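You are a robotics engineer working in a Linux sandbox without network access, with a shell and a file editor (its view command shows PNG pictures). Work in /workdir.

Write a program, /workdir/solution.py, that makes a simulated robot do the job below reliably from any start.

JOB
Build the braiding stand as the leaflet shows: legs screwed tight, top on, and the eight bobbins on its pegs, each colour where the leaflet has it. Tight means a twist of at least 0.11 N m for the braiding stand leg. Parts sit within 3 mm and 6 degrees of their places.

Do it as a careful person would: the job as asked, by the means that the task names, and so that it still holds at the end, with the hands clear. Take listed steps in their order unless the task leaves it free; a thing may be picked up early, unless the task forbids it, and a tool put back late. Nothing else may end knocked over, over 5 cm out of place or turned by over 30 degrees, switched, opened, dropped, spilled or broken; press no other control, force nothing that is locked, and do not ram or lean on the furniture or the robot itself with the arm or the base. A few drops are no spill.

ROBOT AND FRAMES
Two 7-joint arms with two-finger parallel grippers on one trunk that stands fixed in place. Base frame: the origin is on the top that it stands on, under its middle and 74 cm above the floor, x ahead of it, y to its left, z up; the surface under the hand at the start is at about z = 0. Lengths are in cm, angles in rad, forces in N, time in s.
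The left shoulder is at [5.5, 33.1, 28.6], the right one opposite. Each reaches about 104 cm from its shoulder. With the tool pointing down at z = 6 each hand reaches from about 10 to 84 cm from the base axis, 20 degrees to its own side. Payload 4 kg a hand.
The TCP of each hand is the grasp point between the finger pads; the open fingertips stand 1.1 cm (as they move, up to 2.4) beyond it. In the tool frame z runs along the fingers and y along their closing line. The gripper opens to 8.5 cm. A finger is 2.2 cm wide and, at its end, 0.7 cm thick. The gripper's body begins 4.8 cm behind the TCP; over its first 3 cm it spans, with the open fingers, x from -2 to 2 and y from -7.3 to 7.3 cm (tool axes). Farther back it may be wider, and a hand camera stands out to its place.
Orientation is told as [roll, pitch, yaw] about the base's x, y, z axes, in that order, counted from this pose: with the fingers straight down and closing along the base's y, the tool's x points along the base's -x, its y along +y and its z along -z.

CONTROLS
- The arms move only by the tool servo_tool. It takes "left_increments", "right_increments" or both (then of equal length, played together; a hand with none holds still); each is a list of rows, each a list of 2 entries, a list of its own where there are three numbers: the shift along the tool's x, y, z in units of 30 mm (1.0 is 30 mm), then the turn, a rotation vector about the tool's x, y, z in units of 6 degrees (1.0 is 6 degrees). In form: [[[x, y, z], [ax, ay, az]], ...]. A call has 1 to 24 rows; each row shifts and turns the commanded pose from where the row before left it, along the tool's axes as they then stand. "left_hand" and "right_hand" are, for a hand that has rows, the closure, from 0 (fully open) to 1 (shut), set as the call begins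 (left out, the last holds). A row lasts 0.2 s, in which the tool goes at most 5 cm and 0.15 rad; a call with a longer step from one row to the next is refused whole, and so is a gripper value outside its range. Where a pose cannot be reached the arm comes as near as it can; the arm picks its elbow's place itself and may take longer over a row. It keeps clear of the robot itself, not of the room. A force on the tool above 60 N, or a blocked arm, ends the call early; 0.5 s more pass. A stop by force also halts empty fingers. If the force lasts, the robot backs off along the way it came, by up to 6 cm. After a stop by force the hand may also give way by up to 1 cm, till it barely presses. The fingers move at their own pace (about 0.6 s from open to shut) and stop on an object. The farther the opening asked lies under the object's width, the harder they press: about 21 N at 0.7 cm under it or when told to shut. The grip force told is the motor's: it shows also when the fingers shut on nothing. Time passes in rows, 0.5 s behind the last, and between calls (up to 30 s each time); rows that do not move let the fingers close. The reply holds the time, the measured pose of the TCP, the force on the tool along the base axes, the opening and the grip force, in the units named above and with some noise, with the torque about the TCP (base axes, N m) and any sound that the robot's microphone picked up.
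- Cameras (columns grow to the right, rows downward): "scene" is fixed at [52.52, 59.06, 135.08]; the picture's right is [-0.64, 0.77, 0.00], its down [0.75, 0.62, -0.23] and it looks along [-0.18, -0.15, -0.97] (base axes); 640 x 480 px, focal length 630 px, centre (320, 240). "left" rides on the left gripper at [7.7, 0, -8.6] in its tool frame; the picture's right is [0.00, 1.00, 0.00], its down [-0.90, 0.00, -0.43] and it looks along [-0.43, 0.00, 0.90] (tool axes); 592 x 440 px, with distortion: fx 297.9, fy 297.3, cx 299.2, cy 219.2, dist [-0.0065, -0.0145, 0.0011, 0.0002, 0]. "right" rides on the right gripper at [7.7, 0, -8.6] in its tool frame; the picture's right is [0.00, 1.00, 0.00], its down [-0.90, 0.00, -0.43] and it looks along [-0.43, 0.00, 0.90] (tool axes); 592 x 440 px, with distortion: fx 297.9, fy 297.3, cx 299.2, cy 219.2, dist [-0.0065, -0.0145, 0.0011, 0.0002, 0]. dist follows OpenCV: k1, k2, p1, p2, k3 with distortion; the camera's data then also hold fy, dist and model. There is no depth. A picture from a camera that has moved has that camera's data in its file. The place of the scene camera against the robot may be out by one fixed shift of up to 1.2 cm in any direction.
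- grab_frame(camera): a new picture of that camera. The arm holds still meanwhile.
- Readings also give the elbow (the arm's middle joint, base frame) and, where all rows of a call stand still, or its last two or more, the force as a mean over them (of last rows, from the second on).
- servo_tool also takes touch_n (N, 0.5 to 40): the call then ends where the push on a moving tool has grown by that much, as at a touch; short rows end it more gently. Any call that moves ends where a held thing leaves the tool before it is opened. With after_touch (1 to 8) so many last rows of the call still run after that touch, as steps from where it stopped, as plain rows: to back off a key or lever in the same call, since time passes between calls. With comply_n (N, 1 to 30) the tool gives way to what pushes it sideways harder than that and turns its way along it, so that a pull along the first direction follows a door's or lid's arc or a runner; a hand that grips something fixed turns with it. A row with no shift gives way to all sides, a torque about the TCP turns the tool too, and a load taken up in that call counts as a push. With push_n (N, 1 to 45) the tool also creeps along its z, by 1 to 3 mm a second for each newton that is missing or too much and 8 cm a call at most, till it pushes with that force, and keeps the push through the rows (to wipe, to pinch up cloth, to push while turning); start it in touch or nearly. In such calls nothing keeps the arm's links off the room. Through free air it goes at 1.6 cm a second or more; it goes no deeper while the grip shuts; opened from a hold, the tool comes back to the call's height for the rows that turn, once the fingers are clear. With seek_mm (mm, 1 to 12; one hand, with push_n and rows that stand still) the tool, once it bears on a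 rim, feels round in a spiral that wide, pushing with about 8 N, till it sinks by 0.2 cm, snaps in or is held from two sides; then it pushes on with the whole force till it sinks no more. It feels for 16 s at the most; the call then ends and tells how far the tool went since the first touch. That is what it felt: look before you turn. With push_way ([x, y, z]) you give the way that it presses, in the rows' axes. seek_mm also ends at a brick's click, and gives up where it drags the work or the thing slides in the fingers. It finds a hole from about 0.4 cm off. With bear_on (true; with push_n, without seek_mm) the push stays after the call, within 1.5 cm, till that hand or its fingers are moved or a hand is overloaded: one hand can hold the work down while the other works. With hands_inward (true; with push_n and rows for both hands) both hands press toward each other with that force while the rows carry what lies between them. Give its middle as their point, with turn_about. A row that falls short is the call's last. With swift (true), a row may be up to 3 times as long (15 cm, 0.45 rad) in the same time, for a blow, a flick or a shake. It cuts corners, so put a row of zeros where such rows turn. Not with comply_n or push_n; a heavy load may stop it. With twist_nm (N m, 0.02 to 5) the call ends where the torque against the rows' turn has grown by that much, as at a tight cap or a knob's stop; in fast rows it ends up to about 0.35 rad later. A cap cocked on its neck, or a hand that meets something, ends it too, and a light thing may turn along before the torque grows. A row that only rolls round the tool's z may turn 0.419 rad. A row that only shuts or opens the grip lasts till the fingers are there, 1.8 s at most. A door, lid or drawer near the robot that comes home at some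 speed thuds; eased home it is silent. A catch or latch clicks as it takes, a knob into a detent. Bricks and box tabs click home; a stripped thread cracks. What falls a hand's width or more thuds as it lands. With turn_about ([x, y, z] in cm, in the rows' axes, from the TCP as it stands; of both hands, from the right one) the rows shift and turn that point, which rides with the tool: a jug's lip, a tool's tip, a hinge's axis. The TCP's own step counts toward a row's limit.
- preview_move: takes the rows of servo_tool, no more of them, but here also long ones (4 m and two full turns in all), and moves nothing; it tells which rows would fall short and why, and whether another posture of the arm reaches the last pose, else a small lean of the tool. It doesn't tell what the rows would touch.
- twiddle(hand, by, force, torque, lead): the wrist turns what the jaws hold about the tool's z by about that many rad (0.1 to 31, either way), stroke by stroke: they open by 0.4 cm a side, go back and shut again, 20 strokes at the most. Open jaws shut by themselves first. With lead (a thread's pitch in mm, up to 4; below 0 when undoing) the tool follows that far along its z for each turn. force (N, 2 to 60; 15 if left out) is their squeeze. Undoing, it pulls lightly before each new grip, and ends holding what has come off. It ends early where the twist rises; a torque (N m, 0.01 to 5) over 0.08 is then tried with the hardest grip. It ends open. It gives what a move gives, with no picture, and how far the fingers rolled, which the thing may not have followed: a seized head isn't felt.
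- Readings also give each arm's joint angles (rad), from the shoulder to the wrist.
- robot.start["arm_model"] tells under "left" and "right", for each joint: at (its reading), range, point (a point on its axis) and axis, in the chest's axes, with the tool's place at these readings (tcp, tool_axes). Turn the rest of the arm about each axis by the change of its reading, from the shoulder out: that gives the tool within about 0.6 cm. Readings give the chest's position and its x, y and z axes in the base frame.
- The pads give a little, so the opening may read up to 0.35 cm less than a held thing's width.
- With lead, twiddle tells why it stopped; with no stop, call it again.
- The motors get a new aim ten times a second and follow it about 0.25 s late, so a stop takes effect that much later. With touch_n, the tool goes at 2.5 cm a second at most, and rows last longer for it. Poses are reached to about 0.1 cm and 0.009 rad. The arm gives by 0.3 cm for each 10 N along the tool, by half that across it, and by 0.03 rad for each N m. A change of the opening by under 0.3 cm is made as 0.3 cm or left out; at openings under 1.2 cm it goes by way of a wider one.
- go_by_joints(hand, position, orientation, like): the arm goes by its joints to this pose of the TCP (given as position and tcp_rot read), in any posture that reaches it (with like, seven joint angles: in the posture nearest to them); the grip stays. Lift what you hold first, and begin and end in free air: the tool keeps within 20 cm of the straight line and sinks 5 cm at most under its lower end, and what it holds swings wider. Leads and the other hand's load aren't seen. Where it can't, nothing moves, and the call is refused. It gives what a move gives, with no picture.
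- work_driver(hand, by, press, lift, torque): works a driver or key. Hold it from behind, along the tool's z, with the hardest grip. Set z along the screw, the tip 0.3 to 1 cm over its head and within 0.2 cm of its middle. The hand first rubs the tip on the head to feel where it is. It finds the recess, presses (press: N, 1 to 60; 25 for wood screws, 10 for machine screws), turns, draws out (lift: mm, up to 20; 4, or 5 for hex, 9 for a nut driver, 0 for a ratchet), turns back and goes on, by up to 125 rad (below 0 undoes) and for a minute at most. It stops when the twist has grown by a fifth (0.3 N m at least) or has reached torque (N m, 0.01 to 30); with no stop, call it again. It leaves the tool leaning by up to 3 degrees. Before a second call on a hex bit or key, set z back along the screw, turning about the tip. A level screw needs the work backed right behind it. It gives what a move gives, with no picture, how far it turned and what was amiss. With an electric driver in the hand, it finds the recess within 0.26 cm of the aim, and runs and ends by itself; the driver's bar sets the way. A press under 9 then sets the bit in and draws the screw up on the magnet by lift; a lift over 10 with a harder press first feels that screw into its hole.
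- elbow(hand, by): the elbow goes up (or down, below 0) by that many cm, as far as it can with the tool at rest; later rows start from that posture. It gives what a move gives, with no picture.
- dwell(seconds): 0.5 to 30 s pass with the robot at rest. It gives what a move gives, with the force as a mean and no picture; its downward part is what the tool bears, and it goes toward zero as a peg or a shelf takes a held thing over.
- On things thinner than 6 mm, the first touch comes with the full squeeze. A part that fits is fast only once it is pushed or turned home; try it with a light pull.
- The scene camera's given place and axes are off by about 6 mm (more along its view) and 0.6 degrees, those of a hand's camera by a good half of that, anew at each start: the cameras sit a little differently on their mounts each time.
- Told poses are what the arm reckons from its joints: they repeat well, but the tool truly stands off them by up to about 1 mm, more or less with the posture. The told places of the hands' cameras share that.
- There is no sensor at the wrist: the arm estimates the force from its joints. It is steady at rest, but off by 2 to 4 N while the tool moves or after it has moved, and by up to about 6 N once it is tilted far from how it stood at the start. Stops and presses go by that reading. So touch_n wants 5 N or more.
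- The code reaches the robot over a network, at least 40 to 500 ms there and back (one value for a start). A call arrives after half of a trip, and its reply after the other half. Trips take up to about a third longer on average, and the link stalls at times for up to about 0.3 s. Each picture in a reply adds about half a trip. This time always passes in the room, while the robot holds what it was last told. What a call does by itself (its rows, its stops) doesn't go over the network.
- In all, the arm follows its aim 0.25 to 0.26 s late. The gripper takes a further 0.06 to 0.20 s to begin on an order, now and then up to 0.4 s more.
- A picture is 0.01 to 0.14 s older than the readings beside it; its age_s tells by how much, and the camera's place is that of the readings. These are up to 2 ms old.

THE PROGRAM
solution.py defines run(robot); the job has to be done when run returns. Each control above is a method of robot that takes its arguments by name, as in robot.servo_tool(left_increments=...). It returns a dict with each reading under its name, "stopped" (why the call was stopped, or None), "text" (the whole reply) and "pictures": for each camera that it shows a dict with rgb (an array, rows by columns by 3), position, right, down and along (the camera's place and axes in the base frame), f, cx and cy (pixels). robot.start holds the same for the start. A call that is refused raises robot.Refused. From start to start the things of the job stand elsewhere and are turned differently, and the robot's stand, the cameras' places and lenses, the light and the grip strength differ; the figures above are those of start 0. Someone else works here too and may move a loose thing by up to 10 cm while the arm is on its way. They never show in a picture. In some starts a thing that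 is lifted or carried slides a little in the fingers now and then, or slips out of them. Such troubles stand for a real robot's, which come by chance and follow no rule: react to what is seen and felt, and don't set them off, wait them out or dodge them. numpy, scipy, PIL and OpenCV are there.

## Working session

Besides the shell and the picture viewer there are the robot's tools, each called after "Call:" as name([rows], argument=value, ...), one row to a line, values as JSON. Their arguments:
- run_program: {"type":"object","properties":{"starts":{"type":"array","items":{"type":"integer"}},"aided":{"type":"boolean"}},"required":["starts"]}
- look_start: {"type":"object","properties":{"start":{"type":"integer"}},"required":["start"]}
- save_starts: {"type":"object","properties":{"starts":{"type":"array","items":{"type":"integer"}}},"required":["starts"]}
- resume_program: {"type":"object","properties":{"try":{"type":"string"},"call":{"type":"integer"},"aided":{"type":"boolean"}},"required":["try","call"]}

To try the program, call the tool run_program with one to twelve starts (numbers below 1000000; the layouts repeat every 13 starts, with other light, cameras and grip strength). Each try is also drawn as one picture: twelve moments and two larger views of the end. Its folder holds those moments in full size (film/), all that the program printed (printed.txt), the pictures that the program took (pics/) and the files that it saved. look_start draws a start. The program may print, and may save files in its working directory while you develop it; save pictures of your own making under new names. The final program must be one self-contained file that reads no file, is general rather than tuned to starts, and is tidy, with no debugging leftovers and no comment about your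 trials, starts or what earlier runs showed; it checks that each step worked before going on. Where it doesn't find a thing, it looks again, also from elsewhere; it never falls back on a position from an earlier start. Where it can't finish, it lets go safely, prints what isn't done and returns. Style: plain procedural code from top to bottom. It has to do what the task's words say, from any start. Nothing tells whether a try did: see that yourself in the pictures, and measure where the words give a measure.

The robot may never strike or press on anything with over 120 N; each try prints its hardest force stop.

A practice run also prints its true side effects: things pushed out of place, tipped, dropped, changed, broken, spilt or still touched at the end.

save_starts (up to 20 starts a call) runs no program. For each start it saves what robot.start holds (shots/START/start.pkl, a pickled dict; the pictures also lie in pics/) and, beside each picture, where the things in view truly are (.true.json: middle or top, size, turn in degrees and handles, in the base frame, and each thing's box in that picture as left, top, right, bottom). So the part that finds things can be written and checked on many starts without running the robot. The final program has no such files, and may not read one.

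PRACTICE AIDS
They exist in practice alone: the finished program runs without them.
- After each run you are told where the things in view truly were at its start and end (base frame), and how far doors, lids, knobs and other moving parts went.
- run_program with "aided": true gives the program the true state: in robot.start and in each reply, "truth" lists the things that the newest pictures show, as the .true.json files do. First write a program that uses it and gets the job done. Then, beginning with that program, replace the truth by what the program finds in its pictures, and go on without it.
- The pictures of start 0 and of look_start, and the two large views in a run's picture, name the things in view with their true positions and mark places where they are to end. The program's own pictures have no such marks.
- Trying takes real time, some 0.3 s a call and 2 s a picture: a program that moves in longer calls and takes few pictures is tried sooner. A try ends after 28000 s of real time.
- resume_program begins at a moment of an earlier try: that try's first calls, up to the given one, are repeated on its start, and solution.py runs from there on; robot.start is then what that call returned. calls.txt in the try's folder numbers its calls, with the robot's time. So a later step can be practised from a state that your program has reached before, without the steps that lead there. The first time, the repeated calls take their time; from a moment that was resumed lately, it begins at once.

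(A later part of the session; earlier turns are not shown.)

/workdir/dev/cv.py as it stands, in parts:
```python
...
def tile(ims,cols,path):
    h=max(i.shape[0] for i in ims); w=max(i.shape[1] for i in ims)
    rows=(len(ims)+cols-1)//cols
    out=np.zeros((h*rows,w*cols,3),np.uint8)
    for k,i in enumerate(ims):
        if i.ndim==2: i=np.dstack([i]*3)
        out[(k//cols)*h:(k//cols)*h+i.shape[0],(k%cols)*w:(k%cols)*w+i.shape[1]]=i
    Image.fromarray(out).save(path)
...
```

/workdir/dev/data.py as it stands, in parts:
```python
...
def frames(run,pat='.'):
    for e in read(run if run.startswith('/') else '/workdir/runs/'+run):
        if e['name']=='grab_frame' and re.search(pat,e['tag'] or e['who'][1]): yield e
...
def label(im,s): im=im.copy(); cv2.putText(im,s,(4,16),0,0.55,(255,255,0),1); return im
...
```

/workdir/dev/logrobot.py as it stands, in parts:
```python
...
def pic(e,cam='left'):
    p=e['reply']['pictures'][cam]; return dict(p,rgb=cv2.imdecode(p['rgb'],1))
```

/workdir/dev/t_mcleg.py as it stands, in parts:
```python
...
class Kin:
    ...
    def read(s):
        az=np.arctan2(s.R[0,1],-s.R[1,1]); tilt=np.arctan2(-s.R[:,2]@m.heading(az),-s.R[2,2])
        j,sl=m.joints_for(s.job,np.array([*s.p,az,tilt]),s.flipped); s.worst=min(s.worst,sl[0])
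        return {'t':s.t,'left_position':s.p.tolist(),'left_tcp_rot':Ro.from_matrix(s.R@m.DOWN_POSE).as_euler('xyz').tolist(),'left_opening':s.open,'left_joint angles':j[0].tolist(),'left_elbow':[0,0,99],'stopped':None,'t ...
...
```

Call:
run_program(starts=[640,641,642,643,644,645,646,647,648,649,650,651], aided=true)

```text
start 640: the program ran to its end; ended at 1303 s after 530 calls; force stops 0; side effects: none; picture: runs/023_start640/film.png
truly, at the start (base frame, cm): braiding stand foot middle [26.5, 38.5, 2.3], turned 91.0 degrees; braiding stand top middle [30.4, 9.3, 0.8], turned 128.0 degrees; braiding bobbin middle [23.3, 64.4, 2.1], turned 92.0 degrees; braiding bobbin middle [36.7, 58.3, 2.1], turned 132.0 degrees; braiding bobbin middle [29.8, 64.7, 2.1], turned 172.0 degrees; braiding bobbin middle [16.9, 57.6, 2.1], turned -148.0 degrees; braiding bobbin middle [36.4, 64.9, 2.1], turned -108.0 degrees; braiding bobbin middle [16.7, 64.2, 2.1], turned -68.0 degrees; braiding bobbin middle [23.5, 57.8, 2.1], turned -28.0 degrees; braiding bobbin middle [30.1, 58.1, 2.1], turned 12.0 degrees; braiding stand leg middle [11.4, 14.1, 11.1], turned 95.0 degrees; braiding stand leg middle [5.0, 13.6, 11.1], turned 95.0 degrees; braiding stand leg middle [10.9, 20.5, 11.1], turned 95.0 degrees; braiding stand leg middle [4.5, 20.0, 11.1], turned 95.0 degrees; bobbin tray middle [26.7, 61.3, 0.7], turned 92.0 degrees; stand leg rack middle [8.0, 17.0, 2.2], turned 95.0 degrees
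truly, at the end (base frame, cm): braiding stand foot middle [27.9, 38.9, 2.3], turned 88.0 degrees; braiding stand top middle [30.4, 9.3, 0.8], turned 128.0 degrees; braiding bobbin middle [24.6, 47.5, 3.9], turned 65.0 degrees; braiding bobbin middle [31.6, 47.3, 3.9], turned 136.0 degrees; braiding bobbin middle [19.2, 35.7, 3.9], turned -168.0 degrees; braiding bobbin middle [19.5, 42.7, 3.9], turned -136.0 degrees; braiding bobbin middle [24.1, 30.5, 3.9], turned -119.0 degrees; braiding bobbin middle [31.1, 30.3, 3.9], turned -128.0 degrees; braiding bobbin middle [36.2, 35.2, 3.9], turned -80.0 degrees; braiding bobbin middle [36.5, 42.2, 3.9], turned -12.0 degrees; braiding stand leg middle [24.3, 42.7, 11.4], turned -144.0 degrees; braiding stand leg middle [31.7, 42.5, 11.4], turned -153.0 degrees; braiding stand leg middle [24.1, 35.4, 11.4], turned -159.0 degrees; braiding stand leg middle [13.0, 18.0, 12.4], turned 128.0 degrees; bobbin tray middle [26.7, 61.3, 0.7], turned 92.0 degrees; swift arm middle [38.5, -30.5, 1.0], turned 87.0 degrees
!! put back ('leg', 2)
Trouble in mount_leg: injected put back
!! move foot [-5.4 -3.4  0. ] ('leg', 3)
!! slip of ('leg', 3) at [10.2 21.3 18. ] tilt 0.0
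Trouble in mount_leg: the arm stopped on its way: the held thing left the tool (injected)
Trouble in mount_leg: something is in the way of the fingers
Trouble in mount_leg: something is in the way of the fingers
Trouble in mount_leg: something is in the way of the fingers
Trouble in mount_leg: the leg is not where it was
Trouble in mount_leg: something is in the way of the fingers
Trouble in mount_leg: something is in the way of the fingers
Trouble in mount_leg: the leg is not where it was
Trouble in mount_leg: something is in the way of the fingers
!! FAILED ('leg', 3)
!! put back ('bobbin', 3)
Trouble in mount_bobbin: injected put back
!! move tray [ 2.9 -0.1  0. ] ('bobbin', 5)
Trouble in mount_bobbin: the bobbin is not where it was
The braiding stand is built.

start 641: the program ran to its end; ended at 1213 s after 478 calls; force stops 0; side effects: none; picture: runs/023_start641/film.png
truly, at the start (base frame, cm): braiding stand foot middle [24.6, 39.4, 2.3], turned 90.0 degrees; braiding stand top middle [30.8, 10.3, 0.8], turned 111.0 degrees; braiding bobbin middle [20.2, 65.5, 2.1], turned 93.0 degrees; braiding bobbin middle [33.7, 59.6, 2.1], turned 133.0 degrees; braiding bobbin middle [26.8, 65.9, 2.1], turned 173.0 degrees; braiding bobbin middle [13.9, 58.6, 2.1], turned -147.0 degrees; braiding bobbin middle [33.4, 66.2, 2.1], turned -107.0 degrees; braiding bobbin middle [13.6, 65.2, 2.1], turned -67.0 degrees; braiding bobbin middle [20.5, 59.0, 2.1], turned -27.0 degrees; braiding bobbin middle [27.1, 59.3, 2.1], turned 13.0 degrees; braiding stand leg middle [16.2, 10.9, 11.1], turned 92.0 degrees; braiding stand leg middle [9.8, 10.7, 11.1], turned 92.0 degrees; braiding stand leg middle [16.0, 17.3, 11.1], turned 92.0 degrees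; braiding stand leg middle [9.6, 17.1, 11.1], turned 92.0 degrees; bobbin tray middle [23.7, 62.4, 0.7], turned 93.0 degrees; stand leg rack middle [12.9, 14.0, 2.2], turned 92.0 degrees
truly, at the end (base frame, cm): braiding stand foot middle [26.4, 40.0, 2.3], turned 89.0 degrees; braiding stand top middle [30.8, 10.3, 0.8], turned 111.0 degrees; braiding bobbin middle [23.1, 48.6, 3.9], turned 41.0 degrees; braiding bobbin middle [30.1, 48.5, 3.9], turned 136.0 degrees; braiding bobbin middle [17.9, 36.7, 3.9], turned -167.0 degrees; braiding bobbin middle [18.0, 43.7, 3.9], turned -144.0 degrees; braiding bobbin middle [22.7, 31.6, 3.9], turned -115.0 degrees; braiding bobbin middle [29.8, 31.5, 3.9], turned -127.0 degrees; braiding bobbin middle [35.0, 43.4, 3.9], turned -67.0 degrees; braiding bobbin middle [34.9, 36.3, 3.9], turned -19.0 degrees; braiding stand leg middle [22.9, 43.8, 11.4], turned -143.0 degrees; braiding stand leg middle [22.7, 36.4, 11.4], turned -148.0 degrees; braiding stand leg middle [30.2, 43.6, 11.4], turned -155.0 degrees; braiding stand leg middle [30.4, 10.0, 2.7], turned -66.0 degrees; bobbin tray middle [23.7, 62.4, 0.7], turned 93.0 degrees; swift arm middle [38.5, -30.5, 1.0], turned 87.0 degrees
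!! move rack [ 1.7 -5.4  0. ] ('leg', 1)
Trouble in mount_leg: the leg is not where it was
!! slip of ('leg', 3) at [20.3 27.2 17.4] tilt 0.0
Trouble in mount_leg: the arm stopped on its way: the held thing left the tool (injected)
Trouble in mount_leg: the hand finds no way out
Trouble in mount_leg: the hand finds no way out
Trouble in mount_leg: the hand finds no way out
Trouble in mount_leg: the leg needs another grip
Trouble in mount_leg: the leg needs another grip
Trouble in mount_leg: the arm stopped on its way: out of reach
!! scene: [('nd top', [30.8, 10.3, 0.8], 0), ('nd leg', [30.4, 10.0, 2.7], 90)]
Trouble in mount_leg: cannot find a leg
!! scene: [('nd top', [30.8, 10.3, 0.8], 0), ('nd leg', [30.4, 10.0, 2.7], 90)]
!! FAKING ('leg', 3)
Trouble in mount_leg: cannot find a leg
!! FAILED ('leg', 3)
!! move tray [ 5.4 -4.4  0. ] ('bobbin', 6)
Trouble in mount_bobbin: the bobbin is not where it was
The braiding stand is built.

start 642: the program ran to its end; ended at 1102 s after 511 calls; force stops 0; side effects: none; picture: runs/023_start642/film.png
truly, at the start (base frame, cm): braiding stand foot middle [24.1, 33.2, 2.3], turned 89.0 degrees; braiding stand top middle [34.4, 7.4, 0.8], turned 109.0 degrees; braiding bobbin middle [13.8, 60.6, 2.1], turned 81.0 degrees; braiding bobbin middle [25.7, 51.9, 2.1], turned 121.0 degrees; braiding bobbin middle [20.3, 59.5, 2.1], turned 161.0 degrees; braiding bobbin middle [6.2, 55.1, 2.1], turned -159.0 degrees; braiding bobbin middle [26.8, 58.5, 2.1], turned -119.0 degrees; braiding bobbin middle [7.3, 61.7, 2.1], turned -79.0 degrees; braiding bobbin middle [12.7, 54.1, 2.1], turned -39.0 degrees; braiding bobbin middle [19.2, 53.0, 2.1], turned 1.0 degrees; braiding stand leg middle [16.2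, 7.7, 11.1], turned 84.0 degrees; braiding stand leg middle [9.9, 8.4, 11.1], turned 84.0 degrees; braiding stand leg middle [16.9, 14.1, 11.1], turned 84.0 degrees; braiding stand leg middle [10.5, 14.7, 11.1], turned 84.0 degrees; stand leg rack middle [13.4, 11.2, 2.2], turned 84.0 degrees; bobbin tray middle [16.5, 56.8, 0.7], turned 81.0 degrees
truly, at the end (base frame, cm): braiding stand foot middle [26.9, 31.9, 2.3], turned 88.0 degrees; braiding stand top middle [34.4, 7.4, 0.8], turned 109.0 degrees; braiding bobbin middle [30.7, 40.3, 3.9], turned 24.0 degrees; braiding bobbin middle [23.7, 40.5, 3.9], turned 113.0 degrees; braiding bobbin middle [18.6, 35.7, 3.9], turned -175.0 degrees; braiding bobbin middle [18.3, 28.7, 3.9], turned 98.0 degrees; braiding bobbin middle [30.1, 23.3, 3.9], turned -179.0 degrees; braiding bobbin middle [23.1, 23.6, 3.9], turned -175.0 degrees; braiding bobbin middle [35.3, 28.1, 3.9], turned -94.0 degrees; braiding bobbin middle [35.5, 35.1, 3.9], turned -47.0 degrees; braiding stand leg middle [30.7, 35.4, 11.4], turned -169.0 degrees; braiding stand leg middle [34.5, 7.3, 2.7], turned 90.0 degrees; braiding stand leg middle [23.4, 35.7, 11.4], turned -173.0 degrees; braiding stand leg middle [23.1, 28.4, 11.4], turned -179.0 degrees; bobbin tray middle [16.5, 56.8, 0.7], turned 81.0 degrees; swift arm middle [38.5, -35.5, 1.0], turned 87.0 degrees
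!! move rack [4.9 4.3 0. ] ('leg', 1)
Trouble in mount_leg: the leg is not where it was
!! slip of ('leg', 2) at [22.3 26.6 16.5] tilt 0.0
Trouble in mount_leg: the arm stopped on its way: the held thing left the tool (injected)
Trouble in mount_leg: the leg is not in the fingers as it was
Trouble in mount_leg: the leg does not sit where it belongs
Trouble in mount_leg: the leg needs another grip
Trouble in mount_leg: the hand cannot get at a leg
Trouble in mount_leg: the hand cannot get at a leg
!! scene: [('nd top', [34.4, 7.4, 0.8], 0), ('nd leg', [34.5, 7.3, 2.7], 90)]
Trouble in mount_leg: cannot find a leg
!! scene: [('nd top', [34.4, 7.4, 0.8], 0), ('nd leg', [34.5, 7.3, 2.7], 90)]
!! FAKING ('leg', 3)
Trouble in mount_leg: cannot find a leg
The braiding stand is built.

start 643: the program ran to its end; ended at 1050 s after 434 calls; force stops 0; side effects: braid leg on the floor; picture: runs/023_start643/film.png
truly, at the start (base frame, cm): braiding stand foot middle [27.2, 38.4, 2.3], turned 93.0 degrees; braiding stand top middle [31.8, 13.6, 0.8], turned 109.0 degrees; braiding bobbin middle [16.6, 64.7, 2.1], turned 96.0 degrees; braiding bobbin middle [30.4, 59.4, 2.1], turned 136.0 degrees; braiding bobbin middle [23.2, 65.3, 2.1], turned 176.0 degrees; braiding bobbin middle [10.7, 57.4, 2.1], turned -144.0 degrees; braiding bobbin middle [29.8, 66.0, 2.1], turned -104.0 degrees; braiding bobbin middle [10.1, 64.0, 2.1], turned -64.0 degrees; braiding bobbin middle [17.3, 58.1, 2.1], turned -24.0 degrees; braiding bobbin middle [23.9, 58.8, 2.1], turned 16.0 degrees; braiding stand leg middle [14.4, 12.0, 11.1], turned 75.0 degrees; braiding stand leg middle [8.2, 13.6, 11.1], turned 75.0 degrees; braiding stand leg middle [16.0, 18.1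, 11.1], turned 75.0 degrees; braiding stand leg middle [9.9, 19.8, 11.1], turned 75.0 degrees; braiding stand leaflet middle [-11.1, 50.5, 13.3], turned 91.0 degrees; bobbin tray middle [20.3, 61.7, 0.7], turned 96.0 degrees
truly, at the end (base frame, cm): braiding stand foot middle [28.7, 36.4, 2.3], turned 85.0 degrees; braiding stand top middle [31.8, 13.6, 0.8], turned 109.0 degrees; braiding bobbin middle [32.9, 44.6, 3.9], turned 83.0 degrees; braiding bobbin middle [25.9, 45.2, 3.9], turned 136.0 degrees; braiding bobbin middle [20.5, 40.6, 3.9], turned 116.0 degrees; braiding bobbin middle [20.0, 33.6, 3.9], turned 127.0 degrees; braiding bobbin middle [31.5, 27.6, 3.9], turned -149.0 degrees; braiding bobbin middle [24.5, 28.2, 3.9], turned -133.0 degrees; braiding bobbin middle [37.5, 39.2, 3.9], turned -81.0 degrees; braiding bobbin middle [36.9, 32.2, 3.9], turned -32.0 degrees; braiding stand leg middle [25.3, 40.4, 11.4], turned -175.0 degrees; braiding stand leg middle [24.7, 33.0, 11.4], turned -165.0 degrees; braiding stand leg middle [32.1, 32.4, 11.4], turned 168.0 degrees; bobbin tray middle [20.3, 61.7, 0.7], turned 96.0 degrees; swift arm middle [38.5, -30.5, 1.0], turned 87.0 degrees; swift knob middle [23.0, -25.5, 1.0], turned 90.0 degrees
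!! move foot [ 0.7 -3.1  0. ] ('leg', 0)
!! slip of ('leg', 0) at [30.  33.1 16.9] tilt 0.0
Trouble in mount_leg: the arm stopped on its way: the held thing left the tool (injected)
!! scene: [('nd top', [31.8, 13.6, 0.8], 0)]
Trouble in mount_leg: cannot find a leg
!! scene: [('nd top', [31.8, 13.6, 0.8], 0)]
!! FAKING ('leg', 0)
Trouble in mount_leg: cannot find a leg
!! put back ('leg', 3)
Trouble in mount_leg: injected put back
!! put back ('bobbin', 4)
Trouble in mount_bobbin: injected put back
The braiding stand is built.

start 644: the program ran to its end; ended at 1258 s after 552 calls; force stops 0; side effects: none; picture: runs/023_start644/film.png
truly, at the start (base frame, cm): braiding stand foot middle [24.5, 38.0, 2.3], turned 90.0 degrees; braiding stand top middle [31.1, 10.7, 0.8], turned 112.0 degrees; braiding bobbin middle [19.2, 64.9, 2.1], turned 103.0 degrees; braiding bobbin middle [33.5, 61.3, 2.1], turned 143.0 degrees; braiding bobbin middle [25.7, 66.3, 2.1], turned -177.0 degrees; braiding bobbin middle [14.2, 57.0, 2.1], turned -137.0 degrees; braiding bobbin middle [32.1, 67.7, 2.1], turned -97.0 degrees; braiding bobbin middle [12.8, 63.4, 2.1], turned -57.0 degrees; braiding bobbin middle [20.7, 58.4, 2.1], turned -17.0 degrees; braiding bobbin middle [27.1, 59.9, 2.1], turned 23.0 degrees; braiding stand leg middle [15.1, 11.9, 11.1], turned 108.0 degrees; braiding stand leg middle [9.0, 9.9, 11.1], turned 108.0 degrees; braiding stand leg middle [13.1, 18.0, 11.1], turned 108.0 degrees; braiding stand leg middle [7.0, 16.0, 11.1], turned 108.0 degrees; bobbin tray middle [23.2, 62.4, 0.7], turned 103.0 degrees; stand leg rack middle [11.0, 14.0, 2.2], turned 108.0 degrees
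truly, at the end (base frame, cm): braiding stand foot middle [27.5, 39.0, 2.3], turned 85.0 degrees; braiding stand top middle [31.1, 10.7, 0.8], turned 112.0 degrees; braiding bobbin middle [24.8, 47.8, 3.9], turned 43.0 degrees; braiding bobbin middle [31.8, 47.2, 3.9], turned 135.0 degrees; braiding bobbin middle [18.7, 36.3, 3.9], turned -167.0 degrees; braiding bobbin middle [19.3, 43.3, 3.9], turned -134.0 degrees; braiding bobbin middle [30.2, 30.2, 3.9], turned -118.0 degrees; braiding bobbin middle [23.2, 30.9, 3.9], turned -118.0 degrees; braiding bobbin middle [35.7, 34.7, 3.9], turned -74.0 degrees; braiding bobbin middle [36.3, 41.8, 3.9], turned -5.0 degrees; braiding stand leg middle [24.2, 43.0, 11.4], turned -149.0 degrees; braiding stand leg middle [31.5, 42.3, 11.4], turned -123.0 degrees; braiding stand leg middle [21.7, 13.8, 1.1], turned -172.0 degrees; braiding stand leg middle [23.5, 35.7, 11.4], turned -122.0 degrees; bobbin tray middle [22.7, 62.3, 0.7], turned 102.0 degrees; swift arm middle [38.5, -30.5, 1.0], turned 87.0 degrees
!! move rack [8.9 3.7 0. ] ('leg', 0)
Trouble in mount_leg: the leg is not where it was
!! slip of ('leg', 2) at [16.6 24.2 17.9] tilt 1.0
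Trouble in mount_leg: the arm stopped on its way: the held thing left the tool (injected)
!! put back ('leg', 2)
Trouble in mount_leg: injected put back
Trouble in mount_leg: the hand cannot get at a leg
Trouble in mount_leg: the hand cannot get at a leg
Trouble in mount_leg: the hand cannot get at a leg
Trouble in mount_leg: the hand cannot get at a leg
!! scene: [('nd top', [31.1, 10.7, 0.8], 0), ('nd leg', [21.7, 13.8, 1.1], 90)]
Trouble in mount_leg: cannot find a leg
Trouble in mount_leg: the hand cannot get at a leg
Trouble in mount_leg: the hand cannot get at a leg
Trouble in mount_leg: the hand cannot get at a leg
Trouble in mount_leg: the hand cannot get at a leg
!! FAILED ('leg', 3)
!! put back ('bobbin', 1)
Trouble in mount_bobbin: injected put back
Trouble in mount_bobbin: the arm stopped on its way: stopped in row 5 (left hand): the held thing left the tool; the commanded pose is now the measured one
The braiding stand is built.

start 645: the program ran to its end; ended at 1077 s after 472 calls; force stops 0; side effects: none; picture: runs/023_start645/film.png
truly, at the start (base frame, cm): braiding stand foot middle [24.5, 38.0, 2.3], turned 90.0 degrees; braiding stand top middle [32.4, 11.3, 0.8], turned 104.0 degrees; braiding bobbin middle [16.8, 64.6, 2.1], turned 82.0 degrees; braiding bobbin middle [28.9, 56.3, 2.1], turned 122.0 degrees; braiding bobbin middle [23.3, 63.7, 2.1], turned 162.0 degrees; braiding bobbin middle [9.3, 59.0, 2.1], turned -158.0 degrees; braiding bobbin middle [29.8, 62.8, 2.1], turned -118.0 degrees; braiding bobbin middle [10.2, 65.6, 2.1], turned -78.0 degrees; braiding bobbin middle [15.8, 58.1, 2.1], turned -38.0 degrees; braiding bobbin middle [22.4, 57.2, 2.1], turned 2.0 degrees; braiding stand leg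 middle [13.7, 13.8, 11.1], turned 89.0 degrees; braiding stand leg middle [7.3, 14.0, 11.1], turned 88.0 degrees; braiding stand leg middle [13.8, 20.2, 11.1], turned 88.0 degrees; braiding stand leg middle [7.4, 20.4, 11.1], turned 88.0 degrees; bobbin tray middle [19.6, 60.9, 0.7], turned 82.0 degrees; stand leg rack middle [10.6, 17.1, 2.2], turned 88.0 degrees
truly, at the end (base frame, cm): braiding stand foot middle [27.3, 39.3, 2.3], turned 87.0 degrees; braiding stand top middle [27.3, 39.4, 21.0], turned 177.0 degrees; braiding bobbin middle [31.2, 47.6, 3.9], turned 30.0 degrees; braiding bobbin middle [24.2, 48.0, 3.9], turned 78.0 degrees; braiding bobbin middle [18.6, 36.3, 3.9], turned -170.0 degrees; braiding bobbin middle [19.0, 43.4, 3.9], turned -161.0 degrees; braiding bobbin middle [30.3, 30.7, 3.9], turned -140.0 degrees; braiding bobbin middle [23.3, 31.1, 3.9], turned -138.0 degrees; braiding bobbin middle [35.5, 35.3, 3.9], turned -98.0 degrees; braiding bobbin middle [35.9, 42.4, 3.9], turned -38.0 degrees; braiding stand leg middle [23.8, 43.2, 11.4], turned -147.0 degrees; braiding stand leg middle [23.4, 35.9, 11.4], turned -144.0 degrees; braiding stand leg middle [31.1, 42.8, 11.4], turned -162.0 degrees; braiding stand leg middle [30.7, 35.5, 11.4], turned -155.0 degrees; bobbin tray middle [19.6, 60.9, 0.7], turned 82.0 degrees; swift arm middle [38.5, -30.5, 1.0], turned 87.0 degrees
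!! slip of ('leg', 2) at [12.6 18.6 18.2] tilt 0.0
Trouble in mount_leg: the arm stopped on its way: the held thing left the tool (injected)
Trouble in mount_bobbin: the arm stopped on its way: stopped in row 5 (left hand): the held thing left the tool; the commanded pose is now the measured one
Trouble in mount_bobbin: the bobbin is not where it was
!! move tray [0.7 5.6 0. ] ('bobbin', 8)
Trouble in mount_bobbin: the bobbin is not where it was
!! move top [ 1.5 -7.9  0. ] ('top', 0)
Trouble in mount_top: the top is not where it was
The braiding stand is built.

start 646: the program ran to its end; ended at 1151 s after 520 calls; force stops 0; side effects: none; picture: runs/023_start646/film.png
truly, at the start (base frame, cm): braiding stand foot middle [24.5, 38.0, 2.3], turned 90.0 degrees; braiding stand top middle [33.9, 14.2, 0.8], turned 113.0 degrees; braiding bobbin middle [18.8, 63.8, 2.1], turned 85.0 degrees; braiding bobbin middle [31.4, 56.1, 2.1], turned 125.0 degrees; braiding bobbin middle [25.4, 63.2, 2.1], turned 165.0 degrees; braiding bobbin middle [11.6, 57.8, 2.1], turned -155.0 degrees; braiding bobbin middle [32.0, 62.6, 2.1], turned -115.0 degrees; braiding bobbin middle [12.2, 64.4, 2.1], turned -75.0 degrees; braiding bobbin middle [18.2, 57.2, 2.1], turned -35.0 degrees; braiding bobbin middle [24.8, 56.7, 2.1], turned 5.0 degrees; braiding stand leg middle [17.8, 11.0, 11.1], turned 82.0 degrees; braiding stand leg middle [11.5, 11.9, 11.1], turned 82.0 degrees; braiding stand leg middle [18.7, 17.4, 11.1], turned 82.0 degrees; braiding stand leg middle [12.3, 18.2, 11.1], turned 82.0 degrees; stand leg rack middle [15.1, 14.6, 2.2], turned 82.0 degrees; bobbin tray middle [21.8, 60.2, 0.7], turned 85.0 degrees
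truly, at the end (base frame, cm): braiding stand foot middle [27.5, 39.0, 2.3], turned 87.0 degrees; braiding stand top middle [27.5, 39.0, 21.0], turned 177.0 degrees; braiding bobbin middle [24.3, 47.7, 3.9], turned 37.0 degrees; braiding bobbin middle [31.4, 47.4, 3.9], turned 133.0 degrees; braiding bobbin middle [19.1, 42.9, 3.9], turned 173.0 degrees; braiding bobbin middle [30.6, 30.4, 3.9], turned -135.0 degrees; braiding bobbin middle [23.6, 30.7, 3.9], turned -132.0 degrees; braiding bobbin middle [35.8, 35.1, 3.9], turned -87.0 degrees; braiding bobbin middle [36.1, 42.2, 3.9], turned -31.0 degrees; braiding stand leg middle [31.3, 42.5, 11.4], turned -158.0 degrees; braiding stand leg middle [23.6, 35.5, 11.4], turned -161.0 degrees; braiding stand leg middle [24.0, 42.9, 11.4], turned -162.0 degrees; braiding stand leg middle [31.0, 35.2, 11.4], turned -165.0 degrees; bobbin tray middle [21.8, 60.2, 0.7], turned 85.0 degrees; swift arm middle [38.5, -30.5, 1.0], turned 87.0 degrees; swift knob middle [23.0, -25.5, 1.0], turned 90.0 degrees
!! slip of ('leg', 0) at [26.7 32.3 17.2] tilt 0.0
Trouble in mount_leg: the arm stopped on its way: the held thing left the tool (injected)
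!! put back ('leg', 0)
Trouble in mount_leg: injected put back
!! move foot [3.2 0.4 0. ] ('leg', 3)
Trouble in mount_leg: the foot is not where it was
!! move tray [4.9 3.  0. ] ('bobbin', 1)
Trouble in mount_bobbin: the bobbin is not where it was
!! put back ('bobbin', 8)
Trouble in mount_bobbin: injected put back
!! put back ('top', 0)
Trouble in mount_top: injected put back
The braiding stand is built.

start 647: the program ran to its end; ended at 1041 s after 468 calls; force stops 0; side effects: none; picture: runs/023_start647/film.png
truly, at the start (base frame, cm): braiding stand foot middle [24.1, 32.8, 2.3], turned 90.0 degrees; braiding stand top middle [29.5, 7.3, 0.8], turned 100.0 degrees; braiding bobbin middle [19.7, 59.5, 2.1], turned 83.0 degrees; braiding bobbin middle [32.0, 51.3, 2.1], turned 123.0 degrees; braiding bobbin middle [26.3, 58.7, 2.1], turned 163.0 degrees; braiding bobbin middle [12.4, 53.7, 2.1], turned -157.0 degrees; braiding bobbin middle [32.8, 57.9, 2.1], turned -117.0 degrees; braiding bobbin middle [13.2, 60.3, 2.1], turned -77.0 degrees; braiding bobbin middle [18.9, 52.9, 2.1], turned -37.0 degrees; braiding bobbin middle [25.5, 52.1, 2.1], turned 3.0 degrees; braiding stand leg middle [12.7, 9.7, 11.1], turned 93.0 degrees; braiding stand leg middle [6.3, 9.3, 11.1], turned 93.0 degrees; braiding stand leg middle [12.4, 16.1, 11.1], turned 93.0 degrees; braiding stand leg middle [6.0, 15.7, 11.1], turned 93.0 degrees; bobbin tray middle [22.6, 55.8, 0.7], turned 83.0 degrees; stand leg rack middle [9.3, 12.7, 2.2], turned 93.0 degrees
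truly, at the end (base frame, cm): braiding stand foot middle [27.1, 31.8, 2.3], turned 88.0 degrees; braiding stand top middle [29.5, 7.3, 0.8], turned 100.0 degrees; braiding bobbin middle [31.0, 40.1, 3.9], turned 28.0 degrees; braiding bobbin middle [23.9, 40.4, 3.9], turned 122.0 degrees; braiding bobbin middle [18.7, 35.6, 3.9], turned -172.0 degrees; braiding bobbin middle [18.5, 28.6, 3.9], turned 95.0 degrees; braiding bobbin middle [23.2, 23.4, 3.9], turned -157.0 degrees; braiding bobbin middle [30.3, 23.1, 3.9], turned -168.0 degrees; braiding bobbin middle [35.7, 34.9, 3.9], turned -109.0 degrees; braiding bobbin middle [35.4, 27.9, 3.9], turned -45.0 degrees; braiding stand leg middle [23.5, 35.6, 11.4], turned -166.0 degrees; braiding stand leg middle [23.2, 28.2, 11.4], turned 114.0 degrees; braiding stand leg middle [30.9, 35.3, 11.4], turned -162.0 degrees; braiding stand leg middle [14.0, 29.9, 1.1], turned 179.0 degrees; bobbin tray middle [22.6, 55.8, 0.7], turned 83.0 degrees; swift arm middle [38.5, -35.5, 1.0], turned 87.0 degrees
!! slip of ('leg', 2) at [12.9 20.9 17.8] tilt 1.0
Trouble in mount_leg: the arm stopped on its way: the held thing left the tool (injected)
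Trouble in mount_leg: the leg is not where it was
Trouble in mount_leg: the hand cannot get at a leg
Trouble in mount_leg: the hand cannot get at a leg
Trouble in mount_leg: the hand cannot get at a leg
Trouble in mount_leg: the hand cannot get at a leg
Trouble in mount_leg: the hand cannot get at a leg
Trouble in mount_leg: the hand cannot get at a leg
Trouble in mount_leg: the hand cannot get at a leg
Trouble in mount_leg: the hand cannot get at a leg
Trouble in mount_leg: the hand cannot get at a leg
!! FAILED ('leg', 3)
!! move tray [-1.9 -0.8  0. ] ('bobbin', 4)
Trouble in mount_bobbin: the bobbin is not where it was
The braiding stand is built.

start 648: the program ran to its end; ended at 958 s after 400 calls; force stops 0; side effects: braid leg on the floor; picture: runs/023_start648/film.png
truly, at the start (base frame, cm): braiding stand foot middle [27.9, 28.1, 2.3], turned 89.0 degrees; braiding stand top middle [32.0, -0.5, 0.8], turned 98.0 degrees; braiding bobbin middle [25.6, 56.7, 2.1], turned 79.0 degrees; braiding bobbin middle [37.3, 47.7, 2.1], turned 119.0 degrees; braiding bobbin middle [32.0, 55.4, 2.1], turned 159.0 degrees; braiding bobbin middle [17.8, 51.4, 2.1], turned -161.0 degrees; braiding bobbin middle [38.5, 54.2, 2.1], turned -121.0 degrees; braiding bobbin middle [19.1, 57.9, 2.1], turned -81.0 degrees; braiding bobbin middle [24.3, 50.2, 2.1], turned -41.0 degrees; braiding bobbin middle [30.8, 48.9, 2.1], turned -1.0 degrees; braiding stand leg middle [16.4, 1.7, 11.1], turned 98.0 degrees; braiding stand leg middle [10.1, 0.7, 11.1], turned 98.0 degrees; braiding stand leg middle [15.5, 8.0, 11.1], turned 98.0 degrees; braiding stand leg middle [9.2, 7.1, 11.1], turned 98.0 degrees; bobbin tray middle [28.2, 52.8, 0.7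], turned 79.0 degrees; stand leg rack middle [12.8, 4.4, 2.2], turned 98.0 degrees
truly, at the end (base frame, cm): braiding stand foot middle [30.4, 27.0, 2.3], turned 88.0 degrees; braiding stand top middle [32.0, -0.5, 0.8], turned 98.0 degrees; braiding bobbin middle [27.1, 35.6, 3.9], turned 7.0 degrees; braiding bobbin middle [34.1, 35.4, 3.9], turned 107.0 degrees; braiding bobbin middle [21.9, 30.7, 3.9], turned -177.0 degrees; braiding bobbin middle [21.8, 23.7, 3.9], turned 103.0 degrees; braiding bobbin middle [33.6, 18.3, 3.9], turned -169.0 degrees; braiding bobbin middle [26.6, 18.6, 3.9], turned -169.0 degrees; braiding bobbin middle [38.8, 23.2, 3.9], turned -105.0 degrees; braiding bobbin middle [39.0, 30.3, 3.9], turned -28.0 degrees; braiding stand leg middle [26.8, 30.7, 11.4], turned 178.0 degrees; braiding stand leg middle [33.9, 23.2, 11.4], turned 169.0 degrees; braiding stand leg middle [72.0, 23.8, -72.9], turned 108.0 degrees; braiding stand leg middle [26.6, 23.4, 11.4], turned 135.0 degrees; bobbin tray middle [28.2, 52.8, 0.7], turned 79.0 degrees; swift arm middle [38.5, -40.5, 1.0], turned 87.0 degrees
!! move foot [2.6 7.1 0. ] ('leg', 0)
Trouble in mount_leg: the foot is not where it was
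!! slip of ('leg', 0) at [36.7 37.7 17.4] tilt 0.0
Trouble in mount_leg: the leg is not in the fingers as it was
Trouble in mount_leg: the leg is not in the fingers as it was
!! scene: [('nd top', [32.0, -0.5, 0.8], 0)]
Trouble in mount_leg: cannot find a leg
!! scene: [('nd top', [32.0, -0.5, 0.8], 0), ('nd leg', [72.0, 23.8, -72.9], 90)]
!! FAKING ('leg', 0)
Trouble in mount_leg: cannot find a leg
!! move rack [ 5.8 -1.3  0. ] ('leg', 3)
Trouble in mount_leg: the leg is not where it was
The braiding stand is built.

start 649: the program ran to its end; ended at 1068 s after 465 calls; force stops 0; side effects: braid leg on the floor; picture: runs/023_start649/film.png
truly, at the start (base frame, cm): braiding stand foot middle [24.5, 38.0, 2.3], turned 90.0 degrees; braiding stand top middle [31.4, 12.6, 0.8], turned 108.0 degrees; braiding bobbin middle [14.6, 62.3, 2.1], turned 90.0 degrees; braiding bobbin middle [27.8, 55.7, 2.1], turned 130.0 degrees; braiding bobbin middle [21.2, 62.3, 2.1], turned 170.0 degrees; braiding bobbin middle [8.0, 55.8, 2.1], turned -150.0 degrees; braiding bobbin middle [27.8, 62.3, 2.1], turned -110.0 degrees; braiding bobbin middle [8.0, 62.4, 2.1], turned -70.0 degrees; braiding bobbin middle [14.6, 55.7, 2.1], turned -30.0 degrees; braiding bobbin middle [21.2, 55.7, 2.1], turned 10.0 degrees; braiding stand leg middle [12.6, 10.8, 11.1], turned 74.0 degrees; braiding stand leg middle [6.4, 12.5, 11.1], turned 74.0 degrees; braiding stand leg middle [14.3, 16.9, 11.1], turned 74.0 degrees; braiding stand leg middle [8.2, 18.7, 11.1], turned 74.0 degrees; bobbin tray middle [17.9, 59.0, 0.7], turned 90.0 degrees; stand leg rack middle [10.4, 14.7, 2.2], turned 74.0 degrees
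truly, at the end (base frame, cm): braiding stand foot middle [27.3, 39.1, 2.3], turned 87.0 degrees; braiding stand top middle [31.4, 12.6, 0.8], turned 108.0 degrees; braiding bobbin middle [31.2, 47.4, 3.9], turned 50.0 degrees; braiding bobbin middle [24.2, 47.7, 3.9], turned 142.0 degrees; braiding bobbin middle [19.0, 43.0, 3.9], turned 122.0 degrees; braiding bobbin middle [18.7, 36.0, 3.9], turned -53.0 degrees; braiding bobbin middle [30.4, 30.4, 3.9], turned -143.0 degrees; braiding bobbin middle [23.4, 30.8, 3.9], turned -138.0 degrees; braiding bobbin middle [35.6, 35.1, 3.9], turned -87.0 degrees; braiding bobbin middle [36.0, 42.1, 3.9], turned -18.0 degrees; braiding stand leg middle [23.8, 42.9, 11.4], turned -153.0 degrees; braiding stand leg middle [23.5, 35.6, 11.4], turned 179.0 degrees; braiding stand leg middle [91.3, 46.1, -72.9], turned 57.0 degrees; braiding stand leg middle [30.8, 35.2, 11.4], turned -165.0 degrees; bobbin tray middle [17.9, 59.0, 0.7], turned 90.0 degrees; swift arm middle [38.5, -30.5, 1.0], turned 87.0 degrees
!! move rack [4.3 3.9 0. ] ('leg', 0)
Trouble in mount_leg: the leg is not where it was
!! slip of ('leg', 0) at [19.6 25.2 17.9] tilt 0.0
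Trouble in mount_leg: the arm stopped on its way: the held thing left the tool (injected)
Trouble in mount_leg: the leg is not in the fingers as it was
Trouble in mount_leg: the arm stopped on its way: stopped in row 14 (left hand): the held thing left the tool; the commanded pose is now the measured one
!! scene: [('nd top', [31.4, 12.6, 0.8], 0), ('nd leg', [91.3, 46.1, -72.9], 90)]
!! FAKING ('leg', 0)
Trouble in mount_leg: cannot find a leg
!! move foot [ 2.  -6.1  0. ] ('leg', 2)
Trouble in mount_leg: the foot is not where it was
!! put back ('leg', 3)
Trouble in mount_leg: injected put back
!! put back ('bobbin', 1)
Trouble in mount_bobbin: injected put back
The braiding stand is built.

start 650: the program ran to its end; ended at 1023 s after 438 calls; force stops 0; side effects: none; picture: runs/023_start650/film.png
truly, at the start (base frame, cm): braiding stand foot middle [24.5, 38.0, 2.3], turned 90.0 degrees; braiding stand top middle [30.7, 10.9, 0.8], turned 98.0 degrees; braiding bobbin middle [16.7, 64.6, 2.1], turned 102.0 degrees; braiding bobbin middle [31.0, 61.1, 2.1], turned 142.0 degrees; braiding bobbin middle [23.1, 66.1, 2.1], turned -178.0 degrees; braiding bobbin middle [11.6, 56.8, 2.1], turned -138.0 degrees; braiding bobbin middle [29.5, 67.5, 2.1], turned -98.0 degrees; braiding bobbin middle [10.2, 63.2, 2.1], turned -58.0 degrees; braiding bobbin middle [18.1, 58.2, 2.1], turned -18.0 degrees; braiding bobbin middle [24.5, 59.6, 2.1], turned 22.0 degrees; braiding stand leg middle [13.9, 15.0, 11.1], turned 111.0 degrees; braiding stand leg middle [7.9, 12.7, 11.1], turned 111.0 degrees; braiding stand leg middle [11.5, 21.0, 11.1], turned 111.0 degrees; braiding stand leg middle [5.6, 18.7, 11.1], turned 111.0 degrees; bobbin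 tray middle [20.6, 62.1, 0.7], turned 102.0 degrees; swift knob middle [23.0, -25.5, 1.0], turned 90.0 degrees
truly, at the end (base frame, cm): braiding stand foot middle [27.1, 39.1, 2.3], turned 89.0 degrees; braiding stand top middle [30.7, 10.9, 0.8], turned 98.0 degrees; braiding bobbin middle [30.8, 47.5, 3.9], turned 50.0 degrees; braiding bobbin middle [23.8, 47.7, 3.9], turned 151.0 degrees; braiding bobbin middle [18.5, 35.7, 3.9], turned -169.0 degrees; braiding bobbin middle [18.7, 42.8, 3.9], turned -137.0 degrees; braiding bobbin middle [23.4, 30.6, 3.9], turned -122.0 degrees; braiding bobbin middle [30.4, 30.5, 3.9], turned -150.0 degrees; braiding bobbin middle [35.7, 42.4, 3.9], turned -69.0 degrees; braiding bobbin middle [35.5, 35.4, 3.9], turned -22.0 degrees; braiding stand leg middle [23.5, 42.8, 11.4], turned -146.0 degrees; braiding stand leg middle [30.9, 42.7, 11.4], turned -114.0 degrees; braiding stand leg middle [23.4, 35.5, 11.4], turned -160.0 degrees; braiding stand leg middle [30.8, 10.7, 2.7], turned -78.0 degrees; bobbin tray middle [20.6, 62.1, 0.7], turned 103.0 degrees; swift arm middle [38.5, -30.5, 1.0], turned 87.0 degrees
!! move foot [-2.2 -1.3  0. ] ('leg', 3)
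!! slip of ('leg', 3) at [16.1 22.8 17.6] tilt 1.0
Trouble in mount_leg: the arm stopped on its way: the held thing left the tool (injected)
Trouble in mount_leg: the leg needs another grip
!! scene: [('nd top', [30.7, 10.9, 0.8], 0), ('nd leg', [30.8, 10.7, 2.7], 90)]
Trouble in mount_leg: cannot find a leg
!! scene: [('nd top', [30.7, 10.9, 0.8], 0), ('nd leg', [30.8, 10.7, 2.7], 90)]
!! FAKING ('leg', 3)
Trouble in mount_leg: cannot find a leg
!! put back ('bobbin', 7)
Trouble in mount_bobbin: injected put back
The braiding stand is built.

start 651: the program ran to its end; ended at 1133 s after 505 calls; force stops 0; side effects: none; picture: runs/023_start651/film.png
truly, at the start (base frame, cm): braiding stand foot middle [24.5, 38.0, 2.3], turned 90.0 degrees; braiding stand top middle [32.3, 10.6, 0.8], turned 106.0 degrees; braiding bobbin middle [26.3, 64.7, 2.1], turned 83.0 degrees; braiding bobbin middle [38.6, 56.7, 2.1], turned 123.0 degrees; braiding bobbin middle [32.8, 64.0, 2.1], turned 163.0 degrees; braiding bobbin middle [18.9, 59.0, 2.1], turned -157.0 degrees; braiding bobbin middle [39.4, 63.2, 2.1], turned -117.0 degrees; braiding bobbin middle [19.7, 65.5, 2.1], turned -77.0 degrees; braiding bobbin middle [25.5, 58.2, 2.1], turned -37.0 degrees; braiding bobbin middle [32.0, 57.4, 2.1], turned 3.0 degrees; braiding stand leg middle [15.7, 12.0, 11.1], turned 102.0 degrees; braiding stand leg middle [9.4, 10.7, 11.1], turned 102.0 degrees; braiding stand leg middle [14.3, 18.3, 11.1], turned 102.0 degrees; braiding stand leg middle [8.1, 16.9, 11.1], turned 102.0 degrees; stand leg rack middle [11.9, 14.5, 2.2], turned 102.0 degrees; bobbin tray middle [29.2, 61.1, 0.7], turned 83.0 degrees
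truly, at the end (base frame, cm): braiding stand foot middle [27.6, 39.0, 2.3], turned 90.0 degrees; braiding stand top middle [27.7, 39.0, 21.0], turned 180.0 degrees; braiding bobbin middle [24.1, 47.6, 3.9], turned 39.0 degrees; braiding bobbin middle [31.2, 47.6, 3.9], turned 78.0 degrees; braiding bobbin middle [19.1, 35.6, 3.9], turned -169.0 degrees; braiding bobbin middle [31.1, 30.5, 3.9], turned -128.0 degrees; braiding bobbin middle [36.1, 42.5, 3.9], turned -72.0 degrees; braiding bobbin middle [36.1, 35.5, 3.9], turned -24.0 degrees; braiding stand leg middle [24.0, 42.7, 11.4], turned -137.0 degrees; braiding stand leg middle [31.3, 42.7, 11.4], turned -120.0 degrees; braiding stand leg middle [23.9, 35.4, 11.4], turned -159.0 degrees; braiding stand leg middle [31.3, 35.3, 11.4], turned -115.0 degrees; bobbin tray middle [29.2, 61.1, 0.7], turned 83.0 degrees; swift arm middle [38.5, -30.5, 1.0], turned 87.0 degrees; swift knob middle [23.0, -25.5, 1.0], turned 90.0 degrees
!! put back ('leg', 0)
Trouble in mount_leg: injected put back
!! move rack [ 3.3 -0.7  0. ] ('leg', 2)
Trouble in mount_leg: the leg is not where it was
!! slip of ('leg', 3) at [10.1 18.7 18.5] tilt 1.0
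Trouble in mount_leg: the arm stopped on its way: the held thing left the tool (injected)
!! put back ('bobbin', 2)
Trouble in mount_bobbin: injected put back
!! put back ('top', 0)
Trouble in mount_top: injected put back
Trouble in mount_top: the top is not where it was
The braiding stand is built.
```

```bash
cd /workdir; export OMP_NUM_THREADS=1; F='^\[[0-9]*\] \(foot\|bobbin\|top\|leg wood \[0.[0-9]*\] tint\|twiddle\|elbow\|stock\)'; for s in 650 641; do echo; echo == $s; sed -n '/!! slip/,/FAKING/p' runs/023_start$s/out.txt | grep -v "$F" | sed 's/np.float64//g' | cut -c1-190 | head -48; done
```

```text
== 650
[136] !! slip of ('leg', 3) at [16.1 22.8 17.6] tilt 1.0
[138] Trouble in mount_leg: the arm stopped on its way: the held thing left the tool (injected)
[138] == mount_leg (3,) 456.4
[151] leg pale wood [0.82, 0.82, 0.82] tint 0.97 203 [15.39 25.21  1.15] [-0.99  0.15  0.  ]
[151] choose [((5.0), [18.98, 24.65, 2.8, 6.13, 0.45], False), ((-99.0), [7.07, 26.49, 2.51, 2.99, 0.83], True)]
[160] choose [((-99.0), [32.09, 36.24, 7.79, 0.59, 2.0], False), ((-99.0), [32.09, 36.24, 7.79, 0.59, 2.0], True)]
[160] choose [((2.07), [27.11, 10.07, 4.35, 3.35, 0.43], False), ((1.07), [27.11, 10.07, 4.35, 3.35, 0.43], True)]
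[167] Trouble in mount_leg: the leg needs another grip
[167] == mount_leg (3,) 515.2
[180] leg pale wood [0.78, 0.78, 0.78] tint 0.97 307 [30.84 10.69  2.77] [ 0.98  0.21 -0.01]
[180] leg pale wood [0.78, 0.78, 0.79] tint 0.97 307 [30.86 10.69  2.76] [ 0.98  0.21 -0.01]
[180] leg pale wood [0.32, 0.22, 0.19] tint 0.77 159 [24.89 36.12 13.77] [0.02 0.   1.  ]
[184] leg pale wood [0.77, 0.77, 0.4] tint 0.98 451 [30.88 10.7   2.76] [ 0.98  0.21 -0.01]
[184] leg pale wood [0.77, 0.77, 0.77] tint 0.98 451 [30.87 10.69  2.76] [ 0.98  0.21 -0.01]
[184] leg pale wood [0.17, 0.13, 0.2] tint 0.75 155 [ 8.06 15.67  9.43] [ 0.13 -0.25  0.96]
[189] leg pale wood [0.77, 0.78, 0.61] tint 0.98 553 [30.86 10.69  2.73] [ 0.98  0.21 -0.01]
[189] leg pale wood [0.77, 0.77, 0.77] tint 0.98 553 [30.86 10.69  2.73] [ 0.98  0.21 -0.01]
[189] leg pale wood [0.18, 0.16, 0.18] tint 0.75 263 [12.92 11.14 10.88] [ 0.17 -0.08  0.98]
[190] !! scene: [('nd top', [30.7, 10.9, 0.8], 0), ('nd leg', [30.8, 10.7, 2.7], 90)]
[190] Trouble in mount_leg: cannot find a leg
[190] == mount_leg (3,) 567.9
[202] leg pale wood [0.79, 0.79, 0.45] tint 0.97 323 [30.8  10.69  2.73] [ 0.98  0.21 -0.  ]
[202] leg pale wood [0.79, 0.78, 0.79] tint 0.97 324 [30.8  10.69  2.73] [ 0.98  0.21 -0.  ]
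[202] leg pale wood [0.4, 0.39, 0.19] tint 0.75 94 [24.22 42.52 14.46] [ 0.15 -0.07  0.99]
[206] leg pale wood [0.78, 0.78, 0.46] tint 0.98 482 [30.83 10.7   2.73] [ 0.98  0.21 -0.  ]
[206] leg pale wood [0.78, 0.78, 0.78] tint 0.98 482 [30.83 10.7   2.73] [ 0.98  0.21 -0.01]
[206] leg pale wood [0.45, 0.0, 0.22] tint 0.50 78 [23.42 35.46  4.85] [0.01 0.   1.  ]
[211] leg pale wood [0.78, 0.79, 0.47] tint 0.99 589 [30.81 10.69  2.71] [ 0.98  0.21 -0.  ]
[211] leg pale wood [0.78, 0.78, 0.78] tint 0.99 592 [30.81 10.69  2.71] [ 0.98  0.21 -0.  ]
[211] leg pale wood [0.49, 0.32, 0.18] tint 0.50 129 [23.53 35.46 11.16] [ 0.01 -0.    1.  ]
[212] !! scene: [('nd top', [30.7, 10.9, 0.8], 0), ('nd leg', [30.8, 10.7, 2.7], 90)]
[212] !! FAKING ('leg', 3)

== 641
[154] !! slip of ('leg', 3) at [20.3 27.2 17.4] tilt 0.0
[156] Trouble in mount_leg: the arm stopped on its way: the held thing left the tool (injected)
[156] == mount_leg (3,) 492.1
[169] leg pale wood [0.0, 0.0, 0.0] tint 0.50 18 [30.64 39.61  1.21] [ 0.26  0.96 -0.01]
[169] leg pale wood [0.0, 0.0, 0.0] tint 0.48 202 [12.47 32.13  4.45] [ 0.83 -0.56 -0.08]
[169] leg pale wood [0.77, 0.32, 0.41] tint 0.97 222 [13.7  29.44 13.03] [-0.45  0.15  0.88]
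[169] choose [((5.53), [15.14, 28.95, 13.25, 5.95, 0.6], False), ((-99.0), [10.75, 30.45, 21.27, 2.81, -0.24], True)]
[177] choose [((0.7), [31.39, 36.6, 10.97, 0.28, 1.11], False), ((-99.0), [31.16, 37.03, 10.97, 0.63, 1.11], True)]
[177] choose [((1.81), [30.32, 10.11, 4.14, 3.35, -0.46], False), ((0.81), [30.32, 10.11, 4.14, 3.35, -0.46], True)]
[177] Trouble in mount_leg: the hand finds no way out
[177] == mount_leg (3,) 533.5
[178] choose [((0.7), [31.39, 36.6, 10.97, 0.28, 1.11], False), ((-99.0), [31.16, 37.03, 10.97, 0.63, 1.11], True)]
[178] choose [((1.81), [30.32, 10.11, 4.14, 3.35, -0.46], False), ((0.81), [30.32, 10.11, 4.14, 3.35, -0.46], True)]
[178] Trouble in mount_leg: the hand finds no way out
[178] == mount_leg (3,) 564.7
[179] choose [((1.81), [30.32, 10.11, 4.14, 3.35, -0.46], False), ((0.81), [30.32, 10.11, 4.14, 3.35, -0.46], True)]
[179] Trouble in mount_leg: the hand finds no way out
[179] == mount_leg (3,) 596.0
[184] choose [((0.7), [31.39, 36.6, 10.97, 0.28, 1.11], False), ((-99.0), [31.16, 37.03, 10.97, 0.63, 1.11], True)]
[184] choose [((1.81), [30.32, 10.11, 4.14, 3.35, -0.46], False), ((0.81), [30.32, 10.11, 4.14, 3.35, -0.46], True)]
[191] Trouble in mount_leg: the leg needs another grip
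[191] == mount_leg (3,) 652.0
[204] leg pale wood [0.73, 0.46, 0.72] tint 0.97 289 [26.04  7.8   2.73] [-0.97 -0.26  0.01]
[204] choose [((5.48), [22.73, 6.92, 4.49, 0.26, -0.3], False), ((5.18), [22.73, 6.92, 4.49, 0.26, -0.3], True)]
[215] choose [((0.38), [31.24, 35.02, 14.87, -0.76, 1.26], False), ((-99.0), [31.4, 37.17, 14.87, 0.63, 1.26], True)]
[215] choose [((2.07), [33.91, 11.66, 4.42, 3.56, -0.31], False), ((1.07), [33.91, 11.66, 4.42, 3.56, -0.31], True)]
[221] Trouble in mount_leg: the leg needs another grip
[221] == mount_leg (3,) 716.5
[235] leg pale wood [0.83, 0.83, 0.44] tint 0.97 314 [30.28  9.95  2.65] [-0.91 -0.41 -0.  ]
[235] leg pale wood [0.83, 0.83, 0.44] tint 0.97 313 [30.29  9.96  2.66] [-0.91 -0.41  0.  ]
[235] leg pale wood [0.42, 0.2, 0.28] tint 0.83 125 [23.38 36.35 13.72] [ 0.1  -0.    0.99]
[239] leg pale wood [0.82, 0.82, 0.42] tint 0.98 446 [30.32  9.98  2.68] [-0.91 -0.41  0.  ]
[239] leg pale wood [0.82, 0.82, 0.41] tint 0.98 447 [30.31  9.97  2.68] [-0.91 -0.41  0.  ]
[239] leg pale wood [0.26, 0.26, 0.32] tint 0.50 368 [30.11 42.35 13.38] [-0.01 -0.15  0.99]
[240] Trouble in mount_leg: the arm stopped on its way: out of reach
[240] == mount_leg (3,) 766.7
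[255] leg pale wood [0.85, 0.84, 0.36] tint 0.97 297 [30.37  9.93  2.63] [-0.91 -0.41 -0.  ]
[255] leg pale wood [0.84, 0.83, 0.4] tint 0.97 297 [30.38  9.93  2.63] [-0.91 -0.41 -0.  ]
[255] leg pale wood [0.32, 0.19, 0.23] tint 0.75 142 [24.13 37.11 11.24] [0.19 0.1  0.98]
[259] leg pale wood [0.84, 0.82, 0.84] tint 0.98 418 [30.39  9.92  2.65] [-0.91 -0.41 -0.  ]
[259] leg pale wood [0.84, 0.82, 0.38] tint 0.98 418 [30.39  9.92  2.65] [-0.91 -0.41  0.  ]
[259] leg pale wood [0.16, 0.2, 0.17] tint 0.70 326 [31.85 11.12  8.9 ] [-0.11  0.03  0.99]
[264] leg pale wood [0.83, 0.82, 0.83] tint 0.98 530 [30.37  9.92  2.66] [-0.91 -0.41 -0.  ]
[264] leg pale wood [0.83, 0.82, 0.6] tint 0.98 530 [30.37  9.92  2.66] [-0.91 -0.41 -0.  ]
[264] leg pale wood [0.33, 0.15, 0.15] tint 0.70 320 [23.65 35.74 13.58] [ 0.11 -0.07  0.99]
[265] !! scene: [('nd top', [30.8, 10.3, 0.8], 0), ('nd leg', [30.4, 10.0, 2.7], 90)]
[265] Trouble in mount_leg: cannot find a leg
[265] == mount_leg (3,) 824.1
```

```bash
cd /workdir; export OMP_NUM_THREADS=1; cat > dev/t_x.py <<'E'
from data import *
ims=[]
for s,ns in ((641,(163,165,167,171)),(641,(198,200,206,229)),(640,None),(642,None),(644,None),(647,None)):
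    run='023_start%d'%s; fr=list(frames(run,'.'))
    if ns is None:
        n0=int(re.search(r'\[(\d+)\] !! slip',open('runs/%s/out.txt'%run).read()).group(1)); sel=[e for e in fr if e['n']>n0][:3]+[e for e in fr if e['n']>n0 and e['who'][1]=='take'][:1]
    else: sel=[min(fr,key=lambda e:abs(e['n']-n)) for n in ns]
    for e in sel: ims.append(label(cv2.resize(pic(e)['rgb'],None,fx=0.8,fy=0.8,interpolation=cv2.INTER_AREA),'%d %d %s'%(s,e['n'],e['who'][1])))
tile(ims,4,'v/a.png')
E
python dev/t_x.py
```

```text
(no output)
```

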